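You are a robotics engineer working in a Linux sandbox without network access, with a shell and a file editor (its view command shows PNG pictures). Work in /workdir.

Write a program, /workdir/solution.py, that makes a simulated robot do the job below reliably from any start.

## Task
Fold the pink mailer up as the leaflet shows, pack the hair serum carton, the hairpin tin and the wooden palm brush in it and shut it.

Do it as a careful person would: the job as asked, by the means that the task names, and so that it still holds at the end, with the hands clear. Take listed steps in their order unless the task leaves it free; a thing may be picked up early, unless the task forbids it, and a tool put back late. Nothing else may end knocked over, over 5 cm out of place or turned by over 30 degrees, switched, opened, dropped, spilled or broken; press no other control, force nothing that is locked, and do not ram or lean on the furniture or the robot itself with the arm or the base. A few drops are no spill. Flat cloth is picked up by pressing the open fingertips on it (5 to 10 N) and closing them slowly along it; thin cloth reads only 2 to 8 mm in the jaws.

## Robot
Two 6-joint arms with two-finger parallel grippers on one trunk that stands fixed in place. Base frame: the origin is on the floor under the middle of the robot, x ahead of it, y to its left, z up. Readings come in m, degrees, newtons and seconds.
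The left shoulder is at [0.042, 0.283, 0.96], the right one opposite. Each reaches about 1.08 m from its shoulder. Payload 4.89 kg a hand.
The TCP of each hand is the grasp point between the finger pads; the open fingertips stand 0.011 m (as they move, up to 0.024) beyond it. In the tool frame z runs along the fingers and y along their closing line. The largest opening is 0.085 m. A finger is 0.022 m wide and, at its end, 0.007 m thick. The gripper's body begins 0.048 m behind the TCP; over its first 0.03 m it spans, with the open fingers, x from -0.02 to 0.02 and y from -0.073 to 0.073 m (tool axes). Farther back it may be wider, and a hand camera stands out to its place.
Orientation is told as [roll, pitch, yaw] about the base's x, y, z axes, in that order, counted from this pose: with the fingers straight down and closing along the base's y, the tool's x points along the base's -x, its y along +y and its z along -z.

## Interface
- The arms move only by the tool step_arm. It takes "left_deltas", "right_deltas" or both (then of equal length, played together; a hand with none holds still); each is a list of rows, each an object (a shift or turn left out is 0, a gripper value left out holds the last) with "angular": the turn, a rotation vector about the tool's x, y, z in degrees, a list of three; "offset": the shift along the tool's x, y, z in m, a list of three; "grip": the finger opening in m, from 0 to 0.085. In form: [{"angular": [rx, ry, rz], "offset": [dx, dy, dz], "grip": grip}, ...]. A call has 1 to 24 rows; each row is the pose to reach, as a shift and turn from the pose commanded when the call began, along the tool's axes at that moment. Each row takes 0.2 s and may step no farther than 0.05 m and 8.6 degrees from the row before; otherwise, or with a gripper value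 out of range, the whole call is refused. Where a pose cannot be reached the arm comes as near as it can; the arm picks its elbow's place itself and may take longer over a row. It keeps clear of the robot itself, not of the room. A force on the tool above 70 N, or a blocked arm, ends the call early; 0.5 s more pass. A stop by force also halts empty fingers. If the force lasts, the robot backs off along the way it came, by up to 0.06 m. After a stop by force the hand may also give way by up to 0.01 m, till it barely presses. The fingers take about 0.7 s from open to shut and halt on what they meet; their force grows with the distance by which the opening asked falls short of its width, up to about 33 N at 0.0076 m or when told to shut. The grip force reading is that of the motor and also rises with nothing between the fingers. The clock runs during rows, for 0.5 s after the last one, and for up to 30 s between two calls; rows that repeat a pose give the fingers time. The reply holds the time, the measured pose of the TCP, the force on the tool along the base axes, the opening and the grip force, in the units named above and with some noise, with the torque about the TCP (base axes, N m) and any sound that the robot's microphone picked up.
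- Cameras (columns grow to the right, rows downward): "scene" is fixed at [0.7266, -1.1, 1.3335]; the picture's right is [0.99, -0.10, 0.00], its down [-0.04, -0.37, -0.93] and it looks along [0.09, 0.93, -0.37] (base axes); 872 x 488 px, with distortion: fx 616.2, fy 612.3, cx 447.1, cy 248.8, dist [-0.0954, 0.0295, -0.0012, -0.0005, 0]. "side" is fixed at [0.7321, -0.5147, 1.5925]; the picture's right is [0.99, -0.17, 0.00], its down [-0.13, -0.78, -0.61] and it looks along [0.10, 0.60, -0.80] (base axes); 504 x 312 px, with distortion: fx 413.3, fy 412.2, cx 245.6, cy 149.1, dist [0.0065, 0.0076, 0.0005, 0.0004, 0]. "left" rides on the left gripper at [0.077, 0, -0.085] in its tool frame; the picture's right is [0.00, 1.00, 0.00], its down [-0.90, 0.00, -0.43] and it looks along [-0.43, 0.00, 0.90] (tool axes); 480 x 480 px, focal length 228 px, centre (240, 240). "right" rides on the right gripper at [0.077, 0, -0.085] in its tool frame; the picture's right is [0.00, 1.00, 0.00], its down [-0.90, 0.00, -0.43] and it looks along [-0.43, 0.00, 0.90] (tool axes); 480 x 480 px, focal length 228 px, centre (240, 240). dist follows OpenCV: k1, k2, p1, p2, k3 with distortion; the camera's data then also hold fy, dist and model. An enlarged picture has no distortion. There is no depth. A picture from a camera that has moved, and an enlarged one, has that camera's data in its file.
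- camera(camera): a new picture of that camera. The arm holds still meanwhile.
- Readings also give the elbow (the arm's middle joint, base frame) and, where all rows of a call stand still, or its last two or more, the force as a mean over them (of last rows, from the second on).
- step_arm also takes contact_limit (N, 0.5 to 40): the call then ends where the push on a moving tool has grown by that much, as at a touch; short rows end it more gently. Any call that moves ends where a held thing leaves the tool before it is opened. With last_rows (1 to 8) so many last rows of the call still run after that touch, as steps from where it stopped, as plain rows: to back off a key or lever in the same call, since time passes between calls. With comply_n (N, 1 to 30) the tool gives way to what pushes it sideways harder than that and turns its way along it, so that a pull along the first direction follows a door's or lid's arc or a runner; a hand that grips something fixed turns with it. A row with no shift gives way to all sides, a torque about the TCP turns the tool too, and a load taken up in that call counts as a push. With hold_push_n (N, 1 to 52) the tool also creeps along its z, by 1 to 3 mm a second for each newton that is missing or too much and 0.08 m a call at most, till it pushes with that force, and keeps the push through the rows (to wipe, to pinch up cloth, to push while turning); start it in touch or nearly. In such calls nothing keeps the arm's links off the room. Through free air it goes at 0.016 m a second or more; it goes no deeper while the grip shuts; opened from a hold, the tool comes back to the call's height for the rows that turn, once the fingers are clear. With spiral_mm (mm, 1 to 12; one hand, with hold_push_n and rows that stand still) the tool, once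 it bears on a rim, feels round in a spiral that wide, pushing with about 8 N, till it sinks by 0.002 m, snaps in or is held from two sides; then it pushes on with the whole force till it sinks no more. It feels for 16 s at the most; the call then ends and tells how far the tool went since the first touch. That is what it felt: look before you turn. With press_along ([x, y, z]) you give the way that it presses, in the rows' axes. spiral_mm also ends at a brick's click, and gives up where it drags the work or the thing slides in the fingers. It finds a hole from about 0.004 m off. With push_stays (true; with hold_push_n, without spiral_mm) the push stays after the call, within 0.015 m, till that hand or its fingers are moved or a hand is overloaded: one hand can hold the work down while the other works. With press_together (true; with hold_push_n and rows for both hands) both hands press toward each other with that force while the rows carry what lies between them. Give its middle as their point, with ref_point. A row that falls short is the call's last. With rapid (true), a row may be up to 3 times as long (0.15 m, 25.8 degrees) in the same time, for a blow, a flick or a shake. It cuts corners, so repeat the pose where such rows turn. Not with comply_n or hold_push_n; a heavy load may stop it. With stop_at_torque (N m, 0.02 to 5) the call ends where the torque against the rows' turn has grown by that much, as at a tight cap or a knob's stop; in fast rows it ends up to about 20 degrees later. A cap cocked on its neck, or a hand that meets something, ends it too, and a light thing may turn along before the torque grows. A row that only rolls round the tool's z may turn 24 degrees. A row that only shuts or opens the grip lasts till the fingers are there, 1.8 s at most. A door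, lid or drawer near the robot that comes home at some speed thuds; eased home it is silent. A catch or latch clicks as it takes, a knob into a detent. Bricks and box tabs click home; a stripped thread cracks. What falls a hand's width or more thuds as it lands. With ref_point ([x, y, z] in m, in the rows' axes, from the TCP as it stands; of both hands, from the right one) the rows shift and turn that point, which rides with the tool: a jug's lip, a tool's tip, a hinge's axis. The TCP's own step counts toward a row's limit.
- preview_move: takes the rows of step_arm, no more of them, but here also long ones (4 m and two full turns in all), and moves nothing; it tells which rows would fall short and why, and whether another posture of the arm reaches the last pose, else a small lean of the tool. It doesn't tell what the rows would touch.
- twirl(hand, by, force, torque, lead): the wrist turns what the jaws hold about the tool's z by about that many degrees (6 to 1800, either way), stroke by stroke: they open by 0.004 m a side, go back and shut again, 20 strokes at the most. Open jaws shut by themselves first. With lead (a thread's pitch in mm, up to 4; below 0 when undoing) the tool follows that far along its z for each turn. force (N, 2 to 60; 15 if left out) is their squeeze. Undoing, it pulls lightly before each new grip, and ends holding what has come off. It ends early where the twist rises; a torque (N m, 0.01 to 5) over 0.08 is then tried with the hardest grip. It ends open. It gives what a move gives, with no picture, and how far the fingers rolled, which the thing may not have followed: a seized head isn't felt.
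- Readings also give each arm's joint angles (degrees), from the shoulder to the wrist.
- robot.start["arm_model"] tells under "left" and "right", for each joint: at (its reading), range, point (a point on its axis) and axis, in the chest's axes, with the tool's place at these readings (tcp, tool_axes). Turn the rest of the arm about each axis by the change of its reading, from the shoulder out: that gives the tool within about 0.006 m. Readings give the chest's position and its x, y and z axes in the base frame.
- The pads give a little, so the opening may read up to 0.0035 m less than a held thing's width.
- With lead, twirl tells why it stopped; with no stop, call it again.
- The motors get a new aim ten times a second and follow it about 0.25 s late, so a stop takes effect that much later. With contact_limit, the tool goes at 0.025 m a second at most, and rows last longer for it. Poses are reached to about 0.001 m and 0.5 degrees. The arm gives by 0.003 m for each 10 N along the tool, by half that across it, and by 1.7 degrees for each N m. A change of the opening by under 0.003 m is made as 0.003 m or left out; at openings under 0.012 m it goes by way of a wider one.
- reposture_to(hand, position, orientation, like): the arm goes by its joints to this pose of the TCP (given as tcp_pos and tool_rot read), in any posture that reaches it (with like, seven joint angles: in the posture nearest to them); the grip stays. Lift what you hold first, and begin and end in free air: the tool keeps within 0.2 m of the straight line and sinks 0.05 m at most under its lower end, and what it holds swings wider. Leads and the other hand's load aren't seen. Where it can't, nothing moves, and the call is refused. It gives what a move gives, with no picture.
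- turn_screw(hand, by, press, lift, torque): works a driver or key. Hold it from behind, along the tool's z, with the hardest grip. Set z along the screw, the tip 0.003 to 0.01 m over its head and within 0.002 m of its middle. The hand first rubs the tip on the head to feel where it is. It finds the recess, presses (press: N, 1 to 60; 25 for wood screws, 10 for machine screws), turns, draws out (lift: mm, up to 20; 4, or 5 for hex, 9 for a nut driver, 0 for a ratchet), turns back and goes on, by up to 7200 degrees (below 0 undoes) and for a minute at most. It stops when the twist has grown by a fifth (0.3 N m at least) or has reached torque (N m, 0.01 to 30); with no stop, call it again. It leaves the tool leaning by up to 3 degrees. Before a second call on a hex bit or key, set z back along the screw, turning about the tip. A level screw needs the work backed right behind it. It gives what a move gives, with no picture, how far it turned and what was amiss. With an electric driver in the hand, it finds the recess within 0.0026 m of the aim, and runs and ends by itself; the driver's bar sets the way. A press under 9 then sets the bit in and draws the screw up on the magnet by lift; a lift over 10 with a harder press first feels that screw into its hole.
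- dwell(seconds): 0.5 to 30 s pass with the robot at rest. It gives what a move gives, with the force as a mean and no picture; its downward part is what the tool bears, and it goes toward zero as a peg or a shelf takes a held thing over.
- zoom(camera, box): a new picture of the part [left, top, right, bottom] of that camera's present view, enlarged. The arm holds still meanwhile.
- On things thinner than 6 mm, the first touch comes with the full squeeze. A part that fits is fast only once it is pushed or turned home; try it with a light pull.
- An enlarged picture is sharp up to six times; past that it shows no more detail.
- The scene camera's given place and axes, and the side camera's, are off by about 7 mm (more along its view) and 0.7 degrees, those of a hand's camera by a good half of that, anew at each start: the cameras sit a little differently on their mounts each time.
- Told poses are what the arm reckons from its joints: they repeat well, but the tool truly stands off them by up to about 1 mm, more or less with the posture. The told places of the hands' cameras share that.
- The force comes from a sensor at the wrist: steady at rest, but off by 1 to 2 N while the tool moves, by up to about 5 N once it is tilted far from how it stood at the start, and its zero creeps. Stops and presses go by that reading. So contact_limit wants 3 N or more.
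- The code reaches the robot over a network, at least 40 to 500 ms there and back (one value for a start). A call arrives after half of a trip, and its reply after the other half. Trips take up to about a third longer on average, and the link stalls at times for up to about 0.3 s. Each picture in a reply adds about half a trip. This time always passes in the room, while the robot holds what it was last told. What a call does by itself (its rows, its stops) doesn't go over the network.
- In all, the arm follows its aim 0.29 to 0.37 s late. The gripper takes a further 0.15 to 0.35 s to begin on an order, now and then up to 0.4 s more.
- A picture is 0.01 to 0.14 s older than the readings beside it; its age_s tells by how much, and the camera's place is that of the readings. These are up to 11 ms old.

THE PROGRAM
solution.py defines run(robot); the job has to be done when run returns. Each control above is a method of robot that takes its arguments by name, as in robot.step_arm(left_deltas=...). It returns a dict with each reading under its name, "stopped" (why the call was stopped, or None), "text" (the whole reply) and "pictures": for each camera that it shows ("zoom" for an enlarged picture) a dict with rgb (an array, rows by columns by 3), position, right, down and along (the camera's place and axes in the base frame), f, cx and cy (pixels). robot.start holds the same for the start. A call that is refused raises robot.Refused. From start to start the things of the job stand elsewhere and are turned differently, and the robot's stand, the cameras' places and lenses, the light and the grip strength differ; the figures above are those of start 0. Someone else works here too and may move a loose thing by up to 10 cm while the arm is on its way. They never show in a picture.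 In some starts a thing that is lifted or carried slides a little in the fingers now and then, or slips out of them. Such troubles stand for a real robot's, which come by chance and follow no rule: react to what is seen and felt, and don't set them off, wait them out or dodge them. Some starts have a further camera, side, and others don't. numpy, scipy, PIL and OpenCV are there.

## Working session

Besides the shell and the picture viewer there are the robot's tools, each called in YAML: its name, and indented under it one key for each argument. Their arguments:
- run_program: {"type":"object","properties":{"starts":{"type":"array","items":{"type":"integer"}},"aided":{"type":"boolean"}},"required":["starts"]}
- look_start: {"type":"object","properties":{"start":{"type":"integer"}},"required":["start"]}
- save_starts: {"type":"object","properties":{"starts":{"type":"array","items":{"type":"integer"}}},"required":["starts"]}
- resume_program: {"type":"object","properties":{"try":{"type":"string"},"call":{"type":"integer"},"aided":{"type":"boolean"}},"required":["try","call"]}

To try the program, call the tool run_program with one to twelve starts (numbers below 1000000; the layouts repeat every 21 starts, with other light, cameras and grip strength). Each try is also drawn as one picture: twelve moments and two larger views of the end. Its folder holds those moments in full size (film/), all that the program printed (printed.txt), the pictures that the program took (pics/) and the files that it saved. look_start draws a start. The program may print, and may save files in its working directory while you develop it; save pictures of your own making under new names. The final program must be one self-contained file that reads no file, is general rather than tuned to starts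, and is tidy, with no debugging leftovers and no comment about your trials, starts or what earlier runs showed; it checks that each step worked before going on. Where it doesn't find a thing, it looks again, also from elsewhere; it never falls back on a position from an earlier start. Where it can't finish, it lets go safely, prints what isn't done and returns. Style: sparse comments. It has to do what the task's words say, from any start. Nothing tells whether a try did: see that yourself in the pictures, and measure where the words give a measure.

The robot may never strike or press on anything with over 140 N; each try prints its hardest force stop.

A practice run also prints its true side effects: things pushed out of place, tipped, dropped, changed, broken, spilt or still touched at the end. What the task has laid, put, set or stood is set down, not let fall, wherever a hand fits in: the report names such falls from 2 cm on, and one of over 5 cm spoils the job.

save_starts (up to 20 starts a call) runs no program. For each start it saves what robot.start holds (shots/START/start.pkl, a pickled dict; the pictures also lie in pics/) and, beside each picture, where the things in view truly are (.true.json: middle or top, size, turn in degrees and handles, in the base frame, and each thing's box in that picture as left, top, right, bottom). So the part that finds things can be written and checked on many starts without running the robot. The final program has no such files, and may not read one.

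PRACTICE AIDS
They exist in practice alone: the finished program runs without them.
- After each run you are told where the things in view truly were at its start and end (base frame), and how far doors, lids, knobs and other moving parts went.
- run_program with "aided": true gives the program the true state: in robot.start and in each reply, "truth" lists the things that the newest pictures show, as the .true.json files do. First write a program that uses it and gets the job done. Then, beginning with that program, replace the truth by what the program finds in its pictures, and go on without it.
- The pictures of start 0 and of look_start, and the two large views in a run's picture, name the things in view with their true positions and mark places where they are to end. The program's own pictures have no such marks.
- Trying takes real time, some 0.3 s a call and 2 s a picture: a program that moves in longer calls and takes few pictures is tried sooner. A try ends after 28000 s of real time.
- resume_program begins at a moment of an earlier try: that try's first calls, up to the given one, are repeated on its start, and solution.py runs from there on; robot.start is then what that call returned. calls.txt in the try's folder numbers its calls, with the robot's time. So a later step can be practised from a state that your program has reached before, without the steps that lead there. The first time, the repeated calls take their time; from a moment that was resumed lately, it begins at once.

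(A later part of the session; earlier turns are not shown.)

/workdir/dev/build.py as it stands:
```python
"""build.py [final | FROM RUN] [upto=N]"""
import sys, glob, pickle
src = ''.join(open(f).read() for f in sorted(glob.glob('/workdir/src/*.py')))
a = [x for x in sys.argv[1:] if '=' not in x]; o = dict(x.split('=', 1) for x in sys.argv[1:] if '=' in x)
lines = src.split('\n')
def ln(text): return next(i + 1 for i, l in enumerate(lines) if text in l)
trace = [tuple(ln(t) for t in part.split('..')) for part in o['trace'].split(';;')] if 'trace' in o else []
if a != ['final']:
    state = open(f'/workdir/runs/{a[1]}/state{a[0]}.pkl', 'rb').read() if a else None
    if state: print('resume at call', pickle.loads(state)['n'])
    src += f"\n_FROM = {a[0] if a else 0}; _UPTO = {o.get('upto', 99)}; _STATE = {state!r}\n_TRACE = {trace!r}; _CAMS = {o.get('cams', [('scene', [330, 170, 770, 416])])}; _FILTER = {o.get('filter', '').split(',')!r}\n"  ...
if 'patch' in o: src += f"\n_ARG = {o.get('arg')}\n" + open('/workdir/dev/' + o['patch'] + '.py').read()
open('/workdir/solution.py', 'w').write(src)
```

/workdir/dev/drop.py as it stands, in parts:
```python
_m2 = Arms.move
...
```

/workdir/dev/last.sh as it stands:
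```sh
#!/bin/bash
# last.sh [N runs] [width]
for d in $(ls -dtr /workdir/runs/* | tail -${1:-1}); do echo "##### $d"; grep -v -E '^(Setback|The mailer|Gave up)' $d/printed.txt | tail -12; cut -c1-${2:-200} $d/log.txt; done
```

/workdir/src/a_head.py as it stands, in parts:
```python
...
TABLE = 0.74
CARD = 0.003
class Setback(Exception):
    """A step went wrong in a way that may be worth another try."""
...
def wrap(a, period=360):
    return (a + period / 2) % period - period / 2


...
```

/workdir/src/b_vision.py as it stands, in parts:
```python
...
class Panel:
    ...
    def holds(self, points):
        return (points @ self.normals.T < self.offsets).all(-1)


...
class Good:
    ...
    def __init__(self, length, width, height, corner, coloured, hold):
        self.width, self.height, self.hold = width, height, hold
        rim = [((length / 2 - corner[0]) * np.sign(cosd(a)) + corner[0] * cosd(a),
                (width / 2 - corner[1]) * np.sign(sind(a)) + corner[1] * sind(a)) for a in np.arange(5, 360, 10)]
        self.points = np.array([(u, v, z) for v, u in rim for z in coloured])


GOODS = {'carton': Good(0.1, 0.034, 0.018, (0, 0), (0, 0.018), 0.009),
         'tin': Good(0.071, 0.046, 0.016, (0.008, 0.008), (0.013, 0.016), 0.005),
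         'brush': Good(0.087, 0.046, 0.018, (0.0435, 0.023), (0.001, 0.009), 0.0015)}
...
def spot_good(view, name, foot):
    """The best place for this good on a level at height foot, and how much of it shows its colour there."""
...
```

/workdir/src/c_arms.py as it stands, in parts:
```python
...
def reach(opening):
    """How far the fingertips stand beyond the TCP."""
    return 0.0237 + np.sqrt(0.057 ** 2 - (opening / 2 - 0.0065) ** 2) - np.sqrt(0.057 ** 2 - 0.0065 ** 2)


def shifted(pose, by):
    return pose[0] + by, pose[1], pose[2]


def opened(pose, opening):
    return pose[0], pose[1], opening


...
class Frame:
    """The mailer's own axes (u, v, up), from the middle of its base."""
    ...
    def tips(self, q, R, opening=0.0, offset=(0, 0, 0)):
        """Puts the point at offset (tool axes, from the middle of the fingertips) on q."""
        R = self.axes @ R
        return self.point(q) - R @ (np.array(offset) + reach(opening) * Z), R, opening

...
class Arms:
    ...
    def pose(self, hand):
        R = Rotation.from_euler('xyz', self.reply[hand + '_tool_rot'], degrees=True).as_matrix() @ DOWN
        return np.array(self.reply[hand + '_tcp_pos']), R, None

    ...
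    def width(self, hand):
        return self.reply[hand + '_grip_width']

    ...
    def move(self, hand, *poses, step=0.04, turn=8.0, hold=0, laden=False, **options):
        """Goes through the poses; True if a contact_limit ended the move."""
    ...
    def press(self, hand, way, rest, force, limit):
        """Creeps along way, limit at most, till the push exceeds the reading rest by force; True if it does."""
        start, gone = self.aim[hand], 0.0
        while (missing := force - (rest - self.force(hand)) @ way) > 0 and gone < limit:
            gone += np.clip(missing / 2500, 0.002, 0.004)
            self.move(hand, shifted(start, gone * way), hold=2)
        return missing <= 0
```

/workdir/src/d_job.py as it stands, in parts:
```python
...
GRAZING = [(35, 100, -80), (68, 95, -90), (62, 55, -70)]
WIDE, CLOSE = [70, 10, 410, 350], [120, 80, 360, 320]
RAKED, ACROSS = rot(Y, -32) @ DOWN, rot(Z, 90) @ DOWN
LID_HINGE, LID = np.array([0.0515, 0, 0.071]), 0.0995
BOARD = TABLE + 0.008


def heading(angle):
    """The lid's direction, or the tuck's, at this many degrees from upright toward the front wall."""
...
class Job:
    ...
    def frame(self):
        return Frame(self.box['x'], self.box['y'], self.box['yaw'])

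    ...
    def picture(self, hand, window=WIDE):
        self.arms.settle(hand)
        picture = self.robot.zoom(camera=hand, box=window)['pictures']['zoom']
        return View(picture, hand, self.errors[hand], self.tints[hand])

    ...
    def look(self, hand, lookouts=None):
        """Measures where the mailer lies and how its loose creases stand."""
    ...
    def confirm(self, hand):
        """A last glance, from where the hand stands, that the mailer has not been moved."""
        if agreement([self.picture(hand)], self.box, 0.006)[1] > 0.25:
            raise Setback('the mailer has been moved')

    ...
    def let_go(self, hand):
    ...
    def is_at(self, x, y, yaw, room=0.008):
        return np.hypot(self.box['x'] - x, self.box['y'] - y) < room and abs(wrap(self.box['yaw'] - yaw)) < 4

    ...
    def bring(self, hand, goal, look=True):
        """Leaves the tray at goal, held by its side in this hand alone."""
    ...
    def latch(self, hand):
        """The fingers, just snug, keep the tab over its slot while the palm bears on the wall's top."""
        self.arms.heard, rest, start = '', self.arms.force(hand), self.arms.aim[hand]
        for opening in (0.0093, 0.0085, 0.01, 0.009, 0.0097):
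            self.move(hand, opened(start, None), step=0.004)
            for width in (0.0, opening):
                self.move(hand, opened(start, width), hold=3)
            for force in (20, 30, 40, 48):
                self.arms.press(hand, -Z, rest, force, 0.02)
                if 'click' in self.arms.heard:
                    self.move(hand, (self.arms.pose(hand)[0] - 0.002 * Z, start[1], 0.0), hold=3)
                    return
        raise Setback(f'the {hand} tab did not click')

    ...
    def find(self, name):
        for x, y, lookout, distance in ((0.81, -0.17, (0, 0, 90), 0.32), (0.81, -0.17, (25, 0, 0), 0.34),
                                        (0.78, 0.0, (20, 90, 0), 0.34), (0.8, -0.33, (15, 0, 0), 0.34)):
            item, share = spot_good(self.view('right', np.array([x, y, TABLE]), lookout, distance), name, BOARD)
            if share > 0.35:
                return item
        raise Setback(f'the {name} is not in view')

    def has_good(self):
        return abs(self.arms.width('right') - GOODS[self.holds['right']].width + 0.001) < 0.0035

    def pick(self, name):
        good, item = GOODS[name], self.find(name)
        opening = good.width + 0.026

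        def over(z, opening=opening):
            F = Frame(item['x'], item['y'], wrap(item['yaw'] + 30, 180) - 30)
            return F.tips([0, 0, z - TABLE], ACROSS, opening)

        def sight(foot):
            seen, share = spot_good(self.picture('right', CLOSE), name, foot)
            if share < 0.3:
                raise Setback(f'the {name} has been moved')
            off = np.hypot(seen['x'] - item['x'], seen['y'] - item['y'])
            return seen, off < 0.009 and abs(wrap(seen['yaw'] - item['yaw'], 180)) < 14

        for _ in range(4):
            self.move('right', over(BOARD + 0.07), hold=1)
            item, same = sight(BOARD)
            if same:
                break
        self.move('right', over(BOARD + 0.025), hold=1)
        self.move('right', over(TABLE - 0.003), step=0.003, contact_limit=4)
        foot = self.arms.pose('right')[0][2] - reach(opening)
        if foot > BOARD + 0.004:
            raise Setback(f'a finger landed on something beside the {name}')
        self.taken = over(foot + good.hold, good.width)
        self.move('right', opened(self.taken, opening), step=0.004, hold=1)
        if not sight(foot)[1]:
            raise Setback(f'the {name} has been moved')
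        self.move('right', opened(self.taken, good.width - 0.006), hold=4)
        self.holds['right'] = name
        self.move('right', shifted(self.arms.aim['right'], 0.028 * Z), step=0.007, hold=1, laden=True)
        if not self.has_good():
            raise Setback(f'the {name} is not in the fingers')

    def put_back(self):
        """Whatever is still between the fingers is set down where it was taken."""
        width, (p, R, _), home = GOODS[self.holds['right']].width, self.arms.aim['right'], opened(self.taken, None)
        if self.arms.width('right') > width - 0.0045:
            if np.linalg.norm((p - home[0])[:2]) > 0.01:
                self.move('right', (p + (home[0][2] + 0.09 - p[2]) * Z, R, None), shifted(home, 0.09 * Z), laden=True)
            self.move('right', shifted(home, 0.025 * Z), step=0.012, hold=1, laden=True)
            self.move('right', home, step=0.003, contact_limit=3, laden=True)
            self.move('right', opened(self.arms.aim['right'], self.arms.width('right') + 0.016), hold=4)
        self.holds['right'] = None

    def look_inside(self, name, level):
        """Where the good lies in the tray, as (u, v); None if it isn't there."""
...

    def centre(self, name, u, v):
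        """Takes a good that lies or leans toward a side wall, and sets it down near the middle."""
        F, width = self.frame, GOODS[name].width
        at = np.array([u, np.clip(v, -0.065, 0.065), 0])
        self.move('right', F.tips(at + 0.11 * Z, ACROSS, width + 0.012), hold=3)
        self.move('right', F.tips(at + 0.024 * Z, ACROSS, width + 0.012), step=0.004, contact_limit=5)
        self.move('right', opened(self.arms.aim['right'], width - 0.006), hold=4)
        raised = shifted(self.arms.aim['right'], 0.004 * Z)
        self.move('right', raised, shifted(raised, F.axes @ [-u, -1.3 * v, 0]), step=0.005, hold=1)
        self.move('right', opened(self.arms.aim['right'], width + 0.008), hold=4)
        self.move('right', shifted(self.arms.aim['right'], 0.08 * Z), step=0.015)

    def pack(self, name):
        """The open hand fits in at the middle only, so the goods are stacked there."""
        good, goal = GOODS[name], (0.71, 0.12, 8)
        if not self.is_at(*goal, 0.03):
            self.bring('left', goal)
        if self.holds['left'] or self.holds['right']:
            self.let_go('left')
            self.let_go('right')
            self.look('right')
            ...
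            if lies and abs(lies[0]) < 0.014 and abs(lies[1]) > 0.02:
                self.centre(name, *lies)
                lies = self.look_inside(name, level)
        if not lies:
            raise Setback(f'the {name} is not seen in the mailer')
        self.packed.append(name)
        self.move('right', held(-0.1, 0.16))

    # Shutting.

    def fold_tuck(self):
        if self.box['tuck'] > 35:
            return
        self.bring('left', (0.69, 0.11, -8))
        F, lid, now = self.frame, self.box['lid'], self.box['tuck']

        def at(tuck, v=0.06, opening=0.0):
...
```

View /tmp/a.png

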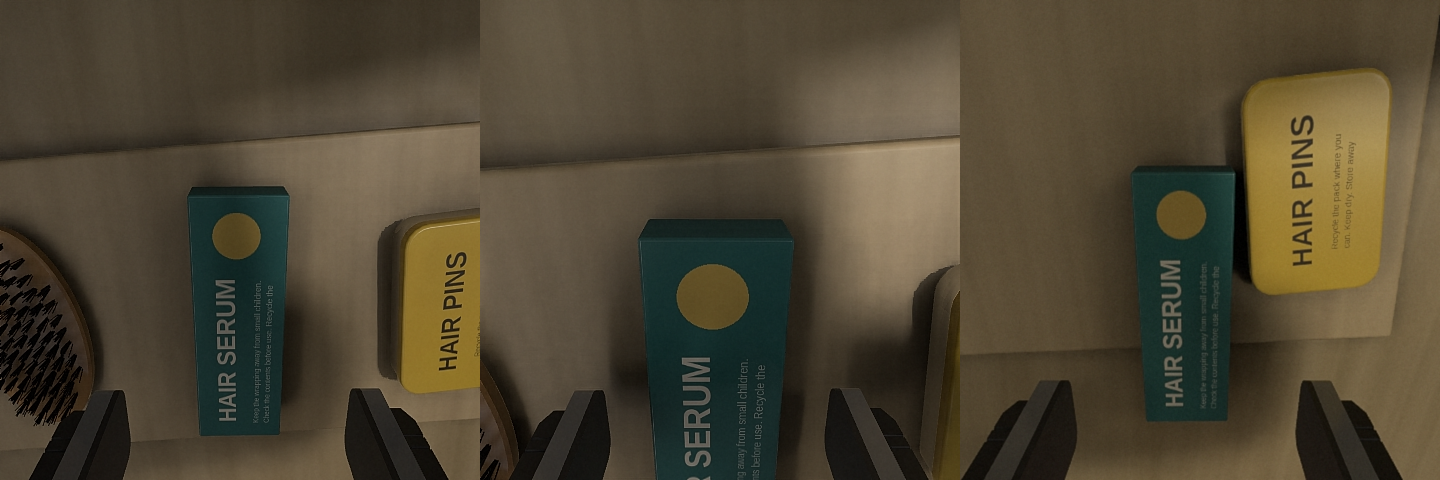

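```bash
cd /workdir && python3 - <<'E'
p='src/d_job.py'; s=open(p).read()
def rep(a,b):
    global s
    assert s.count(a)==1,(s.count(a),a); s=s.replace(a,b)
rep("WIDE, CLOSE = [70, 10, 410, 350], [120, 80, 360, 320]","WIDE, CLOSE = [70, 10, 410, 350], [110, 125, 370, 385]")
rep("BOARD = TABLE + 0.008\n","""BOARD = TABLE + 0.008
# (room between the open fingers and the good, share of its length by which they are off its middle)
GRIPS = [(0.026, 0), (0.012, 0), (0.014, 0.2), (0.014, -0.2), (0.014, 0.4), (0.014, -0.4)]
""")
rep("""                if 'click' in self.arms.heard:
""","""                if 'click' in self.arms.heard:
                    self.arms.press(hand, -Z, rest, 37, 0.012)
""")
a=s.index("    def pick(self"); b=s.index("    def put_back(")
s=s[:a]+'''    def pick(self, name):
        """Lifts the good, and gives how far along it from its middle it is held."""
        good, item = GOODS[name], self.find(name)

        def over(z, room, shift):
            F = Frame(item['x'], item['y'], wrap(item['yaw'] + 30, 180) - 30)
            return F.tips([0, shift, z - TABLE], ACROSS, good.width + room)

        def sight(foot, slack=0.009):
            seen, share = spot_good(self.picture('right', CLOSE), name, foot)
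            if share < 0.3:
                raise Setback(f'the {name} has been moved')
            off = np.hypot(seen['x'] - item['x'], seen['y'] - item['y'])
            return seen, off < slack and abs(wrap(seen['yaw'] - item['yaw'], 180)) < 14

        for room, share in GRIPS:
            shift = share * good.length
            for _ in range(4):
                self.move('right', over(BOARD + 0.07, room, 0), hold=1)
                item, same = sight(BOARD)
                if same:
                    break
            self.move('right', over(BOARD + 0.027, room, shift), hold=2)
            self.move('right', over(TABLE - 0.003, room, shift), step=0.003, contact_limit=4)
            foot = self.arms.pose('right')[0][2] - reach(good.width + room)
            if foot < BOARD + 0.004:
                break
            self.move('right', shifted(self.arms.aim['right'], 0.015 * Z))
        else:
            raise Setback(f'there is no room for the fingers beside the {name}')
        self.taken = over(foot + good.hold, 0, shift)
        self.move('right', opened(self.taken, good.width + room), step=0.004, hold=1)
        if not sight(foot, 0.009 + abs(shift))[1]:
            raise Setback(f'the {name} has been moved')
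        self.move('right', opened(self.taken, good.width - 0.006), hold=4)
        self.holds['right'] = name
        self.move('right', shifted(self.arms.aim['right'], 0.028 * Z), step=0.007, hold=1, laden=True)
        if abs(self.arms.width('right') - good.width + 0.001) > 0.0035:
            raise Setback(f'the {name} is not in the fingers')
        return shift

'''+s[b:]
rep("""    def has_good(self):
        return abs(self.arms.width('right') - GOODS[self.holds['right']].width + 0.001) < 0.0035

""","")
a=s.index("    def pack(self"); b=s.index("    # Shutting.")
s=s[:a]+'''    def lay_in(self, name, level):
        good, shift, F = GOODS[name], self.pick(name), self.frame

        def held(v, z):
            return opened(F.tips([0, v + shift, z + good.hold], ACROSS, good.width), None)

        # Drawn out of the row lengthwise, it passes over none of the other goods.
        lifted = self.arms.aim['right']
        way = -lifted[1][:, 0]
        clear = shifted(lifted, way * np.clip((shift - 0.075 - lifted[0][1]) * way[1], 0, 0.11))
        self.move('right', clear, held(-0.19, 0.036), held(-0.17, 0.088), held(0, 0.088), step=0.02, hold=1, laden=True)
        self.confirm('right')
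        lowest = max(level - 0.003, 0.022 - good.hold)
        self.move('right', held(0, lowest + 0.018), step=0.005, contact_limit=5, laden=True)
        self.move('right', held(0, lowest), step=0.002, contact_limit=3, laden=True)
        if self.arms.pose('right')[0][2] > held(0, lowest + 0.02)[0][2]:
            raise Setback(f'the {name} met something on its way in')
        self.move('right', opened(self.arms.aim['right'], good.width + 0.005), hold=4)
        self.holds['right'] = None
        self.move('right', held(0, 0.11), step=0.015)

    def pack(self, name):
        """The open hand fits in at the middle only, so the goods are stacked there."""
        goal, level = (0.71, 0.12, 8), CARD + sum(GOODS[other].height for other in self.packed)
        if not self.is_at(*goal, 0.03):
            self.bring('left', goal)
        if self.holds['left'] or self.holds['right']:
            self.let_go('left')
            self.let_go('right')
            self.look('right')
        lies = fell_in = self.tries and self.look_inside(name, level)
        if not fell_in:
            self.lay_in(name, level)
            lies = self.look_inside(name, level)
        for _ in range(2):
            if lies and abs(lies[0]) < 0.014 and (fell_in or abs(lies[1]) > 0.02):
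                self.centre(name, level, *lies)
                lies, fell_in = self.look_inside(name, level), False
        if not lies:
            raise Setback(f'the {name} is not seen in the mailer')
        self.packed.append(name)
        self.move('right', self.frame.tips([0, -0.1, 0.17], ACROSS, 0.085))

'''+s[b:]
rep('''    def centre(self, name, u, v):
        """Takes a good that lies or leans toward a side wall, and sets it down near the middle."""''','''    def centre(self, name, level, u, v):
        """Takes a good that fell in or lies toward a side wall, and sets it down at the middle."""''')
rep("""        self.move('right', F.tips(at + 0.024 * Z, ACROSS, width + 0.012), step=0.004, contact_limit=5)
        self.move('right', opened(self.arms.aim['right'], width - 0.006), hold=4)
        raised = shifted(self.arms.aim['right'], 0.004 * Z)
        self.move('right', raised, shifted(raised, F.axes @ [-u, -1.3 * v, 0]), step=0.005, hold=1)
""","""        self.move('right', F.tips(at + max(0.024, level - 0.004) * Z, ACROSS, width + 0.012), step=0.004, contact_limit=5)
        self.move('right', opened(self.arms.aim['right'], width - 0.006), hold=4)
        taken = self.arms.aim['right']
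        middle = shifted(taken, F.axes @ [-u, -1.2 * v, 0])
        self.move('right', shifted(taken, 0.012 * Z), shifted(middle, 0.012 * Z), step=0.005, hold=1)
        self.move('right', middle, step=0.002, contact_limit=3)
""")
open(p,'w').write(s)
p='src/b_vision.py'; s=open(p).read()
rep("self.width, self.height, self.hold = width, height, hold","self.length, self.width, self.height, self.hold = length, width, height, hold")
open(p,'w').write(s)
E
cat dev/drop.py; grep -n -E 'lay_in|pack:|pick:' runs/055_start46/all.txt | cut -c1-90 | head -24
```

```text
_m2 = Arms.move
def _drop(self, hand, *poses, **k):
    fr = _sys._getframe(1)
    if fr.f_code.co_name == 'pack' and len(poses) == 3 and fr.f_locals['self'].tries == 0 and fr.f_locals['name'] in _ARG:
        held, v = fr.f_locals['held'], _ARG[fr.f_locals['name']]
        _m2(self, hand, *poses[:2], held(v, 0.088), step=0.02, hold=1)
        w = self.width(hand)
        _m2(self, hand, opened(self.aim[hand], w + 0.006), hold=3); _m2(self, hand, opened(self.aim[hand], w - 0.006), hold=3)
        raise Setback('injected drop')
    return _m2(self, hand, *poses, **k)
Arms.move = _drop
262:   [252] pick:944 r F=[ 0 -1  0] w=60.1 z=97.0  
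264:   [254] pick:948 r F=[ 0 -1  0] w=60.1 z=52.3  
265:   [255] pick:949 r F=[ 0 -1  1] w=60.1 z=26.6 stopped in row 11 (right hand): the for
266:   [256] pick:954 r F=[ 0 -1  0] w=60.1 z=39.6  
268:   [258] pick:957 r F=[ 0 -1  0] w=34.0 z=39.5  
269:   [259] pick:959 r F=[ 0 -1  0] w=34.0 z=67.4  
270:   [260] pack:1011 r F=[ 0 -2  0] w=34.0 z=118.5  
273:   [262] pack:1014 r F=[ 0 -1  0] w=34.0 z=62.7  
274:   [263] pack:1015 r F=[ 0 -1  0] w=34.0 z=45.9  
275:   [264] pack:1018 r F=[-1 -2  3] w=39.3 z=46.0  
276:   [265] pack:1020 r F=[ 0 -1  0] w=39.3 z=142.3  
279:   [268] pack:1029 r F=[ 0 -1  0] w=85.1 z=191.4  
282:   [271] pick:944 r F=[ 0 -2  0] w=72.3 z=93.5  
284:   [273] pick:948 r F=[ 0 -2  1] w=72.3 z=48.5  
285:   [274] pick:949 r F=[-1 -2  1] w=72.3 z=23.4 stopped in row 11 (right hand): the for
286:   [275] pick:954 r F=[ 0 -1  0] w=72.3 z=34.3  
288:   [277] pick:957 r F=[ 0 -1  0] w=45.5 z=34.4  
289:   [278] pick:959 r F=[ 0 -2 -1] w=45.5 z=62.0  
290:   [279] pack:1011 r F=[ 0 -2  0] w=45.5 z=115.6  
293:   [281] pack:1014 r F=[ 0 -2  0] w=45.5 z=62.1  
294:   [282] pack:1015 r F=[-1 -2  1] w=45.5 z=48.3 stopped in row 9 (right hand): the for
295:   [283] pack:1018 r F=[-1 -2  1] w=51.5 z=48.4  
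296:   [284] pack:1020 r F=[ 0 -1  0] w=51.5 z=136.2  
299:   [287] pack:1029 r F=[ 0 -2  0] w=85.1 z=186.4  
```

```bash
cd /workdir && python3 - <<'E'
p='src/d_job.py'; s=open(p).read()
a=s.index("    def centre(self"); b=s.index("    def lay_in(")
s=s[:a]+'''    def centre(self, name, level, u, v):
        """Takes a good that fell in or lies toward a side wall, and sets it down at the middle."""
        F, good, v = self.frame, GOODS[name], np.clip(v, -0.065, 0.065)
        resting = max(level + good.hold, 0.024)

        def at(u, v, z, opening=None):
            return opened(F.tips([u, v, z], ACROSS, good.width + 0.006), opening)

        self.move('right', at(u, v, 0.11, good.width + 0.012), hold=3)
        self.move('right', at(u, v, resting if abs(v) < 0.036 else 0.024), step=0.004, contact_limit=5)
        self.move('right', opened(self.arms.aim['right'], good.width - 0.006), hold=4)
        self.move('right', at(u, v, resting + 0.016), at(0, 0, resting + 0.016), step=0.005, hold=1)
        self.move('right', at(0, 0, resting - 0.003), step=0.002, contact_limit=3)
        self.move('right', opened(self.arms.aim['right'], good.width + 0.006), hold=4)
        self.move('right', at(0, 0, 0.11), step=0.015)

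'''+s[b:]
open(p,'w').write(s)
open('dev/drop.py','w').write('''_m2 = Arms.move
def _drop(self, hand, *poses, **k):
    fr = _sys._getframe(1)
    if fr.f_code.co_name == 'lay_in' and len(poses) == 4 and fr.f_locals['self'].tries == 0 and fr.f_locals['name'] in _ARG:
        held, v = fr.f_locals['held'], _ARG[fr.f_locals['name']]
        if isinstance(v, tuple): _m2(self, hand, shifted(self.aim[hand], np.array(v)), step=0.02, hold=1)
        else: _m2(self, hand, *poses[:3], held(v, 0.088), step=0.02, hold=1)
        w = self.width(hand)
        _m2(self, hand, opened(self.aim[hand], w + 0.006), hold=3); _m2(self, hand, opened(self.aim[hand], w - 0.006), hold=3)
        raise Setback('injected drop')
    return _m2(self, hand, *poses, **k)
Arms.move = _drop
''')
E
python3 dev/build.py 7 055_start43 upto=9 patch=drop "arg={'carton':(-0.04,0.012,0),'tin':0.0,'brush':-0.025}"
```

```text
resume at call 211
```

resume_program:
  try: "055_start43"
  call: 211
  aided: true

```text
start 43: the program ran to its end; ended at 696 s after 139 calls; force stops 0; side effects: none; picture: runs/056_start43/film.png
truly, at the start (base frame, m): pink mailer middle [0.749, 0.179, 0.741], turned -100.0 degrees; hair serum carton middle [0.823, -0.19, 0.757], turned -95.0 degrees; pink mailer inside top [0.753, 0.179, 0.743], turned -100.0 degrees; hairpin tin middle [0.738, -0.189, 0.756], turned -88.0 degrees; wooden palm brush middle [0.908, -0.192, 0.757], turned -85.0 degrees; pink mailer front wall middle [0.665, 0.194, 0.741], turned to 0.0 degrees (shut 90.0, open 0.0); goods board middle [0.823, -0.19, 0.744], turned -91.0 degrees; pink mailer right front ear middle [0.646, 0.078, 0.741], turned to -0.0 degrees (shut 90.0, open 0.0); pink mailer left front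 ear middle [0.686, 0.31, 0.741], turned to -0.0 degrees (shut 90.0, open 0.0); pink mailer right inner wall middle [0.714, -0.025, 0.741], turned to -0.0 degrees (shut 90.0, open 0.0); pink mailer right outer wall middle [0.726, 0.048, 0.741], turned to -0.0 degrees (shut 90.0, open 0.0); pink mailer left outer wall middle [0.772, 0.31, 0.741], turned to -0.0 degrees (shut 90.0, open 0.0); pink mailer right wall top middle [0.72, 0.011, 0.741], turned to -0.0 degrees (shut 90.0, open 0.0); pink mailer left wall top middle [0.778, 0.348, 0.741], turned to -0.0 degrees (shut 90.0, open 0.0)
truly, at the end (base frame, m): pink mailer middle [0.716, 0.121, 0.741], turned -83.0 degrees; hair serum carton middle [0.717, 0.12, 0.752], turned -83.0 degrees; pink mailer inside top [0.72, 0.121, 0.743], turned -83.0 degrees; hairpin tin middle [0.712, 0.119, 0.769], turned -81.0 degrees; wooden palm brush middle [0.716, 0.12, 0.786], turned -81.0 degrees; pink mailer left wall top middle [0.704, 0.215, 0.811], turned to 89.2 degrees (shut 90.0, open 0.0); pink mailer left front ear middle [0.675, 0.212, 0.775], turned to 89.4 degrees (shut 90.0, open 0.0); pink mailer left lid wing middle [0.783, 0.242, 0.85], turned to 0.0 degrees (shut 90.0, open 0.0); pink mailer left outer wall middle [0.703, 0.219, 0.776], turned to 89.6 degrees (shut 90.0, open 0.0); pink mailer left inner wall middle [0.704, 0.212, 0.777], turned to 90.2 degrees (shut 90.0, open 0.0); pink mailer left back ear middle [0.733, 0.219, 0.775], turned to 89.4 degrees (shut 90.0, open 0.0); pink mailer front wall middle [0.664, 0.114, 0.776], turned to 89.3 degrees (shut 90.0, open 0.0); goods board middle [0.823, -0.19, 0.744], turned -91.0 degrees; pink mailer lid middle [0.797, 0.131, 0.851], turned to -35.7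 degrees (shut 90.0, open 0.0); pink mailer right wall top middle [0.727, 0.026, 0.811], turned to 88.9 degrees (shut 90.0, open 0.0)
truly, parts that move: pink mailer front wall turns from 90 (shut) to 0 (open) degrees: 0 at the start, 0 to 151 on the way, 89.3 at the end; pink mailer right front ear turns from 90 (shut) to 0 (open) degrees: -0 at the start, -44 to 159.5 on the way, 89.4 at the end; pink mailer left front ear turns from 90 (shut) to 0 (open) degrees: -0 at the start, -44 to 160.7 on the way, 89.4 at the end; pink mailer right inner wall turns from 90 (shut) to 0 (open) degrees: -0 at the start, -0 to 131.1 on the way, 90.5 at the end; pink mailer right outer wall turns from 90 (shut) to 0 (open) degrees: -0 at the start, -0.6 to 90.4 on the way, 89.6 at the end; pink mailer left outer wall turns from 90 (shut) to 0 (open) degrees: -0 at the start, -0.1 to 90.4 on the way, 89.6 at the end; pink mailer right wall top turns from 90 (shut) to 0 (open) degrees: -0 at the start, -0 to 90.6 on the way, 88.9 at the end; pink mailer left wall top turns from 90 (shut) to 0 (open) degrees: -0 at the start, -0.3 to 91.3 on the way, 89.2 at the end
Setback: injected drop
Setback: injected drop
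Setback: injected drop
Gave up (dev stop). Not done: the left wing, the tuck, the right wing, shutting the lid
```

```bash
cd /workdir && dev/last.sh 1 120 | grep -v 'look l' | head -60
```

```text
##### /workdir/runs/056_start43
== 7 pack carton call 212 t=454
  [218] look r (0.713,0.121,8) ag=0.87/2 d=(0.8,1.6,0.7) li=-36/-36
  [226] look r (0.713,0.120,8) ag=0.88/2 d=(1.9,1.2,-0.2) li=-37/-36
  [228] carton (0.823,-0.190,-5) sh=0.61 d=(-0,-0,0) z=[0.748, 0.766] tilt=0
  [230] carton (0.822,-0.189,-5) sh=0.65 d=(-1,1,0) z=[0.748, 0.766] tilt=0
  [234] carton (0.823,-0.190,-5) sh=0.63 d=(-0,0,0) z=[0.748, 0.766] tilt=0
>>> Setback: injected drop
  [247] carton (0.857,-0.025,-44) sh=0.00 d=(74,154,-39) z=[0.748, 0.766] tilt=0
  [249] carton (0.783,-0.179,-4) sh=0.63 d=(-0,-0,1) z=[0.748, 0.766] tilt=0
  [251] carton (0.782,-0.179,-4) sh=0.67 d=(-1,0,1) z=[0.748, 0.766] tilt=0
  [256] carton (0.783,-0.178,-4) sh=0.67 d=(-0,1,1) z=[0.748, 0.766] tilt=0
  [261] carton (0.782,-0.179,-4) sh=0.66 d=(-1,0,1) z=[0.748, 0.766] tilt=0
  [266] carton (0.782,-0.179,-4) sh=0.66 d=(-1,0,1) z=[0.748, 0.766] tilt=0
  [271] carton (0.783,-0.179,-4) sh=0.67 d=(-0,0,1) z=[0.748, 0.766] tilt=0
  [275] carton (0.783,-0.182,-5) sh=0.69 d=(0,-3,0) z=[0.748, 0.766] tilt=0
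  [285] carton (0.713,0.119,8) sh=0.63 d=(0,0,1) z=[0.743, 0.761] tilt=0
== 8 pack tin call 286 t=572
  [288] tin (0.738,-0.189,2) sh=0.97 d=(0,0,0) z=[0.748, 0.764] tilt=0
  [290] tin (0.738,-0.189,2) sh=0.97 d=(-0,-0,0) z=[0.748, 0.764] tilt=0
  [294] tin (0.737,-0.190,2) sh=0.90 d=(-1,-1,0) z=[0.748, 0.764] tilt=0
>>> Setback: injected drop
  [307] tin (0.711,0.119,10) sh=0.92 d=(-0,-1,-1) z=[0.761, 0.777] tilt=0
  [316] tin (0.712,0.119,8) sh=0.93 d=(-0,-1,0) z=[0.761, 0.777] tilt=0
== 9 pack brush call 317 t=630
  [319] brush (0.906,-0.192,4) sh=0.70 d=(-2,-0,-1) z=[0.748, 0.766] tilt=0
  [321] brush (0.907,-0.191,6) sh=0.71 d=(-1,1,1) z=[0.748, 0.766] tilt=0
  [325] brush (0.908,-0.191,5) sh=0.78 d=(-0,1,0) z=[0.748, 0.766] tilt=0
>>> Setback: injected drop
  [339] brush (0.720,0.092,10) sh=0.81 d=(0,0,1) z=[0.777, 0.795] tilt=0
  [348] brush (0.716,0.120,12) sh=0.85 d=(0,0,3) z=[0.777, 0.795] tilt=0
>>> Gave up (dev stop). Not done: the left wing, the tuck, the right wing, shutting the lid
```

```bash
cd /workdir && python3 dev/build.py
```

```text
(no output)
```

run_program:
  starts: [53,54,55,56,57,58,59,60,61,62]
  aided: true

```text
start 53: the program ran to its end; ended at 831 s after 375 calls; force stops 0; side effects: none; picture: runs/057_start53/film.png
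truly, at the start (base frame, m): pink mailer middle [0.779, 0.147, 0.741], turned -58.0 degrees; hair serum carton middle [0.809, -0.179, 0.757], turned -88.0 degrees; pink mailer inside top [0.782, 0.149, 0.743], turned -58.0 degrees; hairpin tin middle [0.724, -0.188, 0.756], turned -81.0 degrees; wooden palm brush middle [0.893, -0.169, 0.757], turned -78.0 degrees; pink mailer left inner wall middle [0.668, 0.323, 0.741], turned to -0.0 degrees (shut 90.0, open 0.0); pink mailer left wall top middle [0.687, 0.291, 0.741], turned to -0.0 degrees (shut 90.0, open 0.0); pink mailer left outer wall middle [0.708, 0.259, 0.741], turned to -0.0 degrees (shut 90.0, open 0.0); pink mailer left front ear middle [0.644, 0.201, 0.741], turned to -0.0 degrees (shut 90.0, open 0.0); pink mailer left back ear middle [0.787, 0.291, 0.741], turned to 0.0 degrees (shut 90.0, open 0.0); pink mailer left lid wing middle [0.862, 0.332, 0.741], turned to 0.0 degrees (shut 90.0, open 0.0); pink mailer front wall middle [0.706, 0.101, 0.741], turned to 0.0 degrees (shut 90.0, open 0.0); pink mailer back wall middle [0.851, 0.193, 0.741], turned to -0.0 degrees (shut 90.0, open 0.0); pink mailer lid middle [0.923, 0.237, 0.741], turned to -0.0 degrees (shut 90.0, open 0.0); pink mailer right front ear middle [0.77, 0.002, 0.741], turned to -0.0 degrees (shut 90.0, open 0.0); pink mailer right back ear middle [0.913, 0.092, 0.741], turned to 0.0 degrees (shut 90.0, open 0.0)
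truly, at the end (base frame, m): pink mailer middle [0.731, 0.1, 0.741], turned -90.0 degrees; hair serum carton middle [0.732, 0.099, 0.752], turned -90.0 degrees; pink mailer inside top [0.735, 0.1, 0.743], turned -90.0 degrees; hairpin tin middle [0.731, 0.101, 0.769], turned -90.0 degrees; wooden palm brush middle [0.729, 0.101, 0.786], turned -90.0 degrees; pink mailer left wall top middle [0.732, 0.195, 0.81], turned to 94.8 degrees (shut 90.0, open 0.0); pink mailer left front ear middle [0.703, 0.195, 0.775], turned to 89.5 degrees (shut 90.0, open 0.0); pink mailer left outer wall middle [0.732, 0.198, 0.776], turned to 89.7 degrees (shut 90.0, open 0.0); pink mailer left inner wall middle [0.732, 0.191, 0.776], turned to 85.4 degrees (shut 90.0, open 0.0); pink mailer left lid wing middle [0.733, 0.183, 0.784], turned to 97.3 degrees (shut 90.0, open 0.0); pink mailer left back ear middle [0.76, 0.195, 0.774], turned to 89.5 degrees (shut 90.0, open 0.0); goods board middle [0.809, -0.179, 0.744], turned -84.0 degrees; pink mailer right wall top middle [0.731, 0.004, 0.811], turned to 90.4 degrees (shut 90.0, open 0.0); pink mailer front wall middle [0.679, 0.1, 0.776], turned to 89.3 degrees (shut 90.0, open 0.0); pink mailer tuck flap middle [0.682, 0.1, 0.777], turned to 89.4 degrees (shut 90.0, open 0.0); pink mailer right front ear middle [0.702, 0.005, 0.775], turned to 89.4 degrees (shut 90.0, open 0.0)
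truly, parts that move: pink mailer left inner wall turns from 90 (shut) to 0 (open) degrees: -0 at the start, -0 to 133.6 on the way, 85.4 at the end; pink mailer left wall top turns from 90 (shut) to 0 (open) degrees: -0 at the start, -0 to 94.9 on the way, 94.8 at the end; pink mailer left outer wall turns from 90 (shut) to 0 (open) degrees: -0 at the start, -0.1 to 90.4 on the way, 89.7 at the end; pink mailer left front ear turns from 90 (shut) to 0 (open) degrees: -0 at the start, -47.1 to 160 on the way, 89.5 at the end; pink mailer left back ear turns from 90 (shut) to 0 (open) degrees: 0 at the start, -47.8 to 150.7 on the way, 89.5 at the end; pink mailer left lid wing turns from 90 (shut) to 0 (open) degrees: 0 at the start, 0 to 164 on the way, 97.3 at the end; pink mailer front wall turns from 90 (shut) to 0 (open) degrees: 0 at the start, 0 to 151.8 on the way, 89.3 at the end; pink mailer back wall turns from 90 (shut) to 0 (open) degrees: -0 at the start, -0 to 152.1 on the way, 91 at the end
The mailer is folded, packed and shut.

start 54: the program ran to its end; ended at 927 s after 416 calls; force stops 0; side effects: none; picture: runs/057_start54/film.png
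truly, at the start (base frame, m): pink mailer middle [0.768, 0.215, 0.741], turned -103.0 degrees; hair serum carton middle [0.837, -0.184, 0.757], turned -91.0 degrees; pink mailer inside top [0.772, 0.214, 0.743], turned -103.0 degrees; hairpin tin middle [0.752, -0.188, 0.756], turned -84.0 degrees; wooden palm brush middle [0.922, -0.18, 0.757], turned -81.0 degrees; pink mailer right front ear middle [0.659, 0.118, 0.741], turned to -0.0 degrees (shut 90.0, open 0.0); pink mailer front wall middle [0.684, 0.233, 0.741], turned to 0.0 degrees (shut 90.0, open 0.0); goods board middle [0.837, -0.184, 0.744], turned -87.0 degrees; pink mailer right inner wall middle [0.722, 0.012, 0.741], turned to -0.0 degrees (shut 90.0, open 0.0); pink mailer left front ear middle [0.711, 0.348, 0.741], turned to -0.0 degrees (shut 90.0, open 0.0); pink mailer right outer wall middle [0.739, 0.085, 0.741], turned to -0.0 degrees (shut 90.0, open 0.0); pink mailer right wall top middle [0.73, 0.048, 0.741], turned to -0.0 degrees (shut 90.0, open 0.0); pink mailer left outer wall middle [0.797, 0.345, 0.741], turned to -0.0 degrees (shut 90.0, open 0.0)
truly, at the end (base frame, m): pink mailer middle [0.733, 0.098, 0.741], turned -90.0 degrees; hair serum carton middle [0.733, 0.097, 0.752], turned -90.0 degrees; pink mailer inside top [0.737, 0.098, 0.743], turned -90.0 degrees; hairpin tin middle [0.731, 0.099, 0.769], turned -91.0 degrees; wooden palm brush middle [0.73, 0.1, 0.786], turned -89.0 degrees; pink mailer left wall top middle [0.733, 0.194, 0.81], turned to 91.1 degrees (shut 90.0, open 0.0); pink mailer left front ear middle [0.704, 0.194, 0.775], turned to 89.4 degrees (shut 90.0, open 0.0); pink mailer left outer wall middle [0.733, 0.197, 0.776], turned to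 89.6 degrees (shut 90.0, open 0.0); pink mailer left inner wall middle [0.733, 0.19, 0.777], turned to 88.3 degrees (shut 90.0, open 0.0); pink mailer left lid wing middle [0.734, 0.183, 0.784], turned to 94.8 degrees (shut 90.0, open 0.0); pink mailer left back ear middle [0.761, 0.194, 0.774], turned to 89.5 degrees (shut 90.0, open 0.0); pink mailer right wall top middle [0.732, 0.003, 0.811], turned to 90.1 degrees (shut 90.0, open 0.0); pink mailer right front ear middle [0.703, 0.003, 0.775], turned to 89.4 degrees (shut 90.0, open 0.0); pink mailer front wall middle [0.681, 0.099, 0.776], turned to 89.3 degrees (shut 90.0, open 0.0); pink mailer tuck flap middle [0.684, 0.099, 0.778], turned to 89.6 degrees (shut 90.0, open 0.0); pink mailer lid middle [0.733, 0.098, 0.81], turned to 90.1 degrees (shut 90.0, open 0.0)
truly, parts that move: pink mailer right front ear turns from 90 (shut) to 0 (open) degrees: -0 at the start, -44.8 to 158.3 on the way, 89.4 at the end; pink mailer front wall turns from 90 (shut) to 0 (open) degrees: 0 at the start, 0 to 151.3 on the way, 89.3 at the end; pink mailer right inner wall turns from 90 (shut) to 0 (open) degrees: -0 at the start, -0 to 132.6 on the way, 89.3 at the end; pink mailer left front ear turns from 90 (shut) to 0 (open) degrees: -0 at the start, -44.8 to 160.8 on the way, 89.4 at the end; pink mailer right outer wall turns from 90 (shut) to 0 (open) degrees: -0 at the start, -0.6 to 90.5 on the way, 89.6 at the end; pink mailer right wall top turns from 90 (shut) to 0 (open) degrees: -0 at the start, -0.3 to 94.8 on the way, 90.1 at the end; pink mailer left outer wall turns from 90 (shut) to 0 (open) degrees: -0 at the start, -0.1 to 90.4 on the way, 89.6 at the end; pink mailer left wall top turns from 90 (shut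) to 0 (open) degrees: -0 at the start, -0 to 94.8 on the way, 91.1 at the end
Setback: the right arm stopped: stopped in row 4 (right hand): the held thing left the tool; the commanded pose is now the measured one
The mailer is folded, packed and shut.

start 55: the program ran to its end; ended at 872 s after 379 calls; force stops 0; side effects: none; picture: runs/057_start55/film.png
truly, at the start (base frame, m): pink mailer middle [0.741, 0.171, 0.741], turned -98.0 degrees; hair serum carton middle [0.817, -0.178, 0.757], turned -101.0 degrees; pink mailer inside top [0.745, 0.17, 0.743], turned -98.0 degrees; hairpin tin middle [0.732, -0.167, 0.756], turned -94.0 degrees; wooden palm brush middle [0.901, -0.189, 0.757], turned -91.0 degrees; goods board middle [0.817, -0.178, 0.744], turned -97.0 degrees; pink mailer front wall middle [0.656, 0.182, 0.741], turned to 0.0 degrees (shut 90.0, open 0.0); pink mailer left front ear middle [0.673, 0.299, 0.741], turned to -0.0 degrees (shut 90.0, open 0.0); pink mailer right front ear middle [0.642, 0.066, 0.741], turned to -0.0 degrees (shut 90.0, open 0.0); pink mailer right inner wall middle [0.713, -0.035, 0.741], turned to -0.0 degrees (shut 90.0, open 0.0); pink mailer left outer wall middle [0.759, 0.303, 0.741], turned to -0.0 degrees (shut 90.0, open 0.0); pink mailer left wall top middle [0.764, 0.34, 0.741], turned to -0.0 degrees (shut 90.0, open 0.0); pink mailer right outer wall middle [0.723, 0.039, 0.741], turned to -0.0 degrees (shut 90.0, open 0.0); pink mailer right wall top middle [0.718, 0.002, 0.741], turned to -0.0 degrees (shut 90.0, open 0.0); pink mailer back wall middle [0.827, 0.159, 0.741], turned to -0.0 degrees (shut 90.0, open 0.0); pink mailer left inner wall middle [0.769,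 0.377, 0.741], turned to -0.0 degrees (shut 90.0, open 0.0)
truly, at the end (base frame, m): pink mailer middle [0.729, 0.098, 0.741], turned -90.0 degrees; hair serum carton middle [0.731, 0.097, 0.752], turned -90.0 degrees; pink mailer inside top [0.733, 0.098, 0.743], turned -90.0 degrees; hairpin tin middle [0.729, 0.1, 0.769], turned -90.0 degrees; wooden palm brush middle [0.727, 0.099, 0.786], turned -90.0 degrees; pink mailer left wall top middle [0.729, 0.193, 0.81], turned to 91.3 degrees (shut 90.0, open 0.0); pink mailer left front ear middle [0.7, 0.193, 0.775], turned to 89.4 degrees (shut 90.0, open 0.0); pink mailer left outer wall middle [0.729, 0.197, 0.776], turned to 89.6 degrees (shut 90.0, open 0.0); pink mailer left inner wall middle [0.729, 0.189, 0.777], turned to 88.1 degrees (shut 90.0, open 0.0); pink mailer left lid wing middle [0.731, 0.183, 0.784], turned to 94.2 degrees (shut 90.0, open 0.0); pink mailer left back ear middle [0.758, 0.193, 0.774], turned to 89.5 degrees (shut 90.0, open 0.0); pink mailer right wall top middle [0.729, 0.003, 0.811], turned to 89.8 degrees (shut 90.0, open 0.0); goods board middle [0.817, -0.178, 0.744], turned -97.0 degrees; pink mailer right front ear middle [0.7, 0.003, 0.775], turned to 89.4 degrees (shut 90.0, open 0.0); pink mailer front wall middle [0.677, 0.098, 0.776], turned to 89.3 degrees (shut 90.0, open 0.0); pink mailer tuck flap middle [0.68, 0.098, 0.777], turned to 89.1 degrees (shut 90.0, open 0.0)
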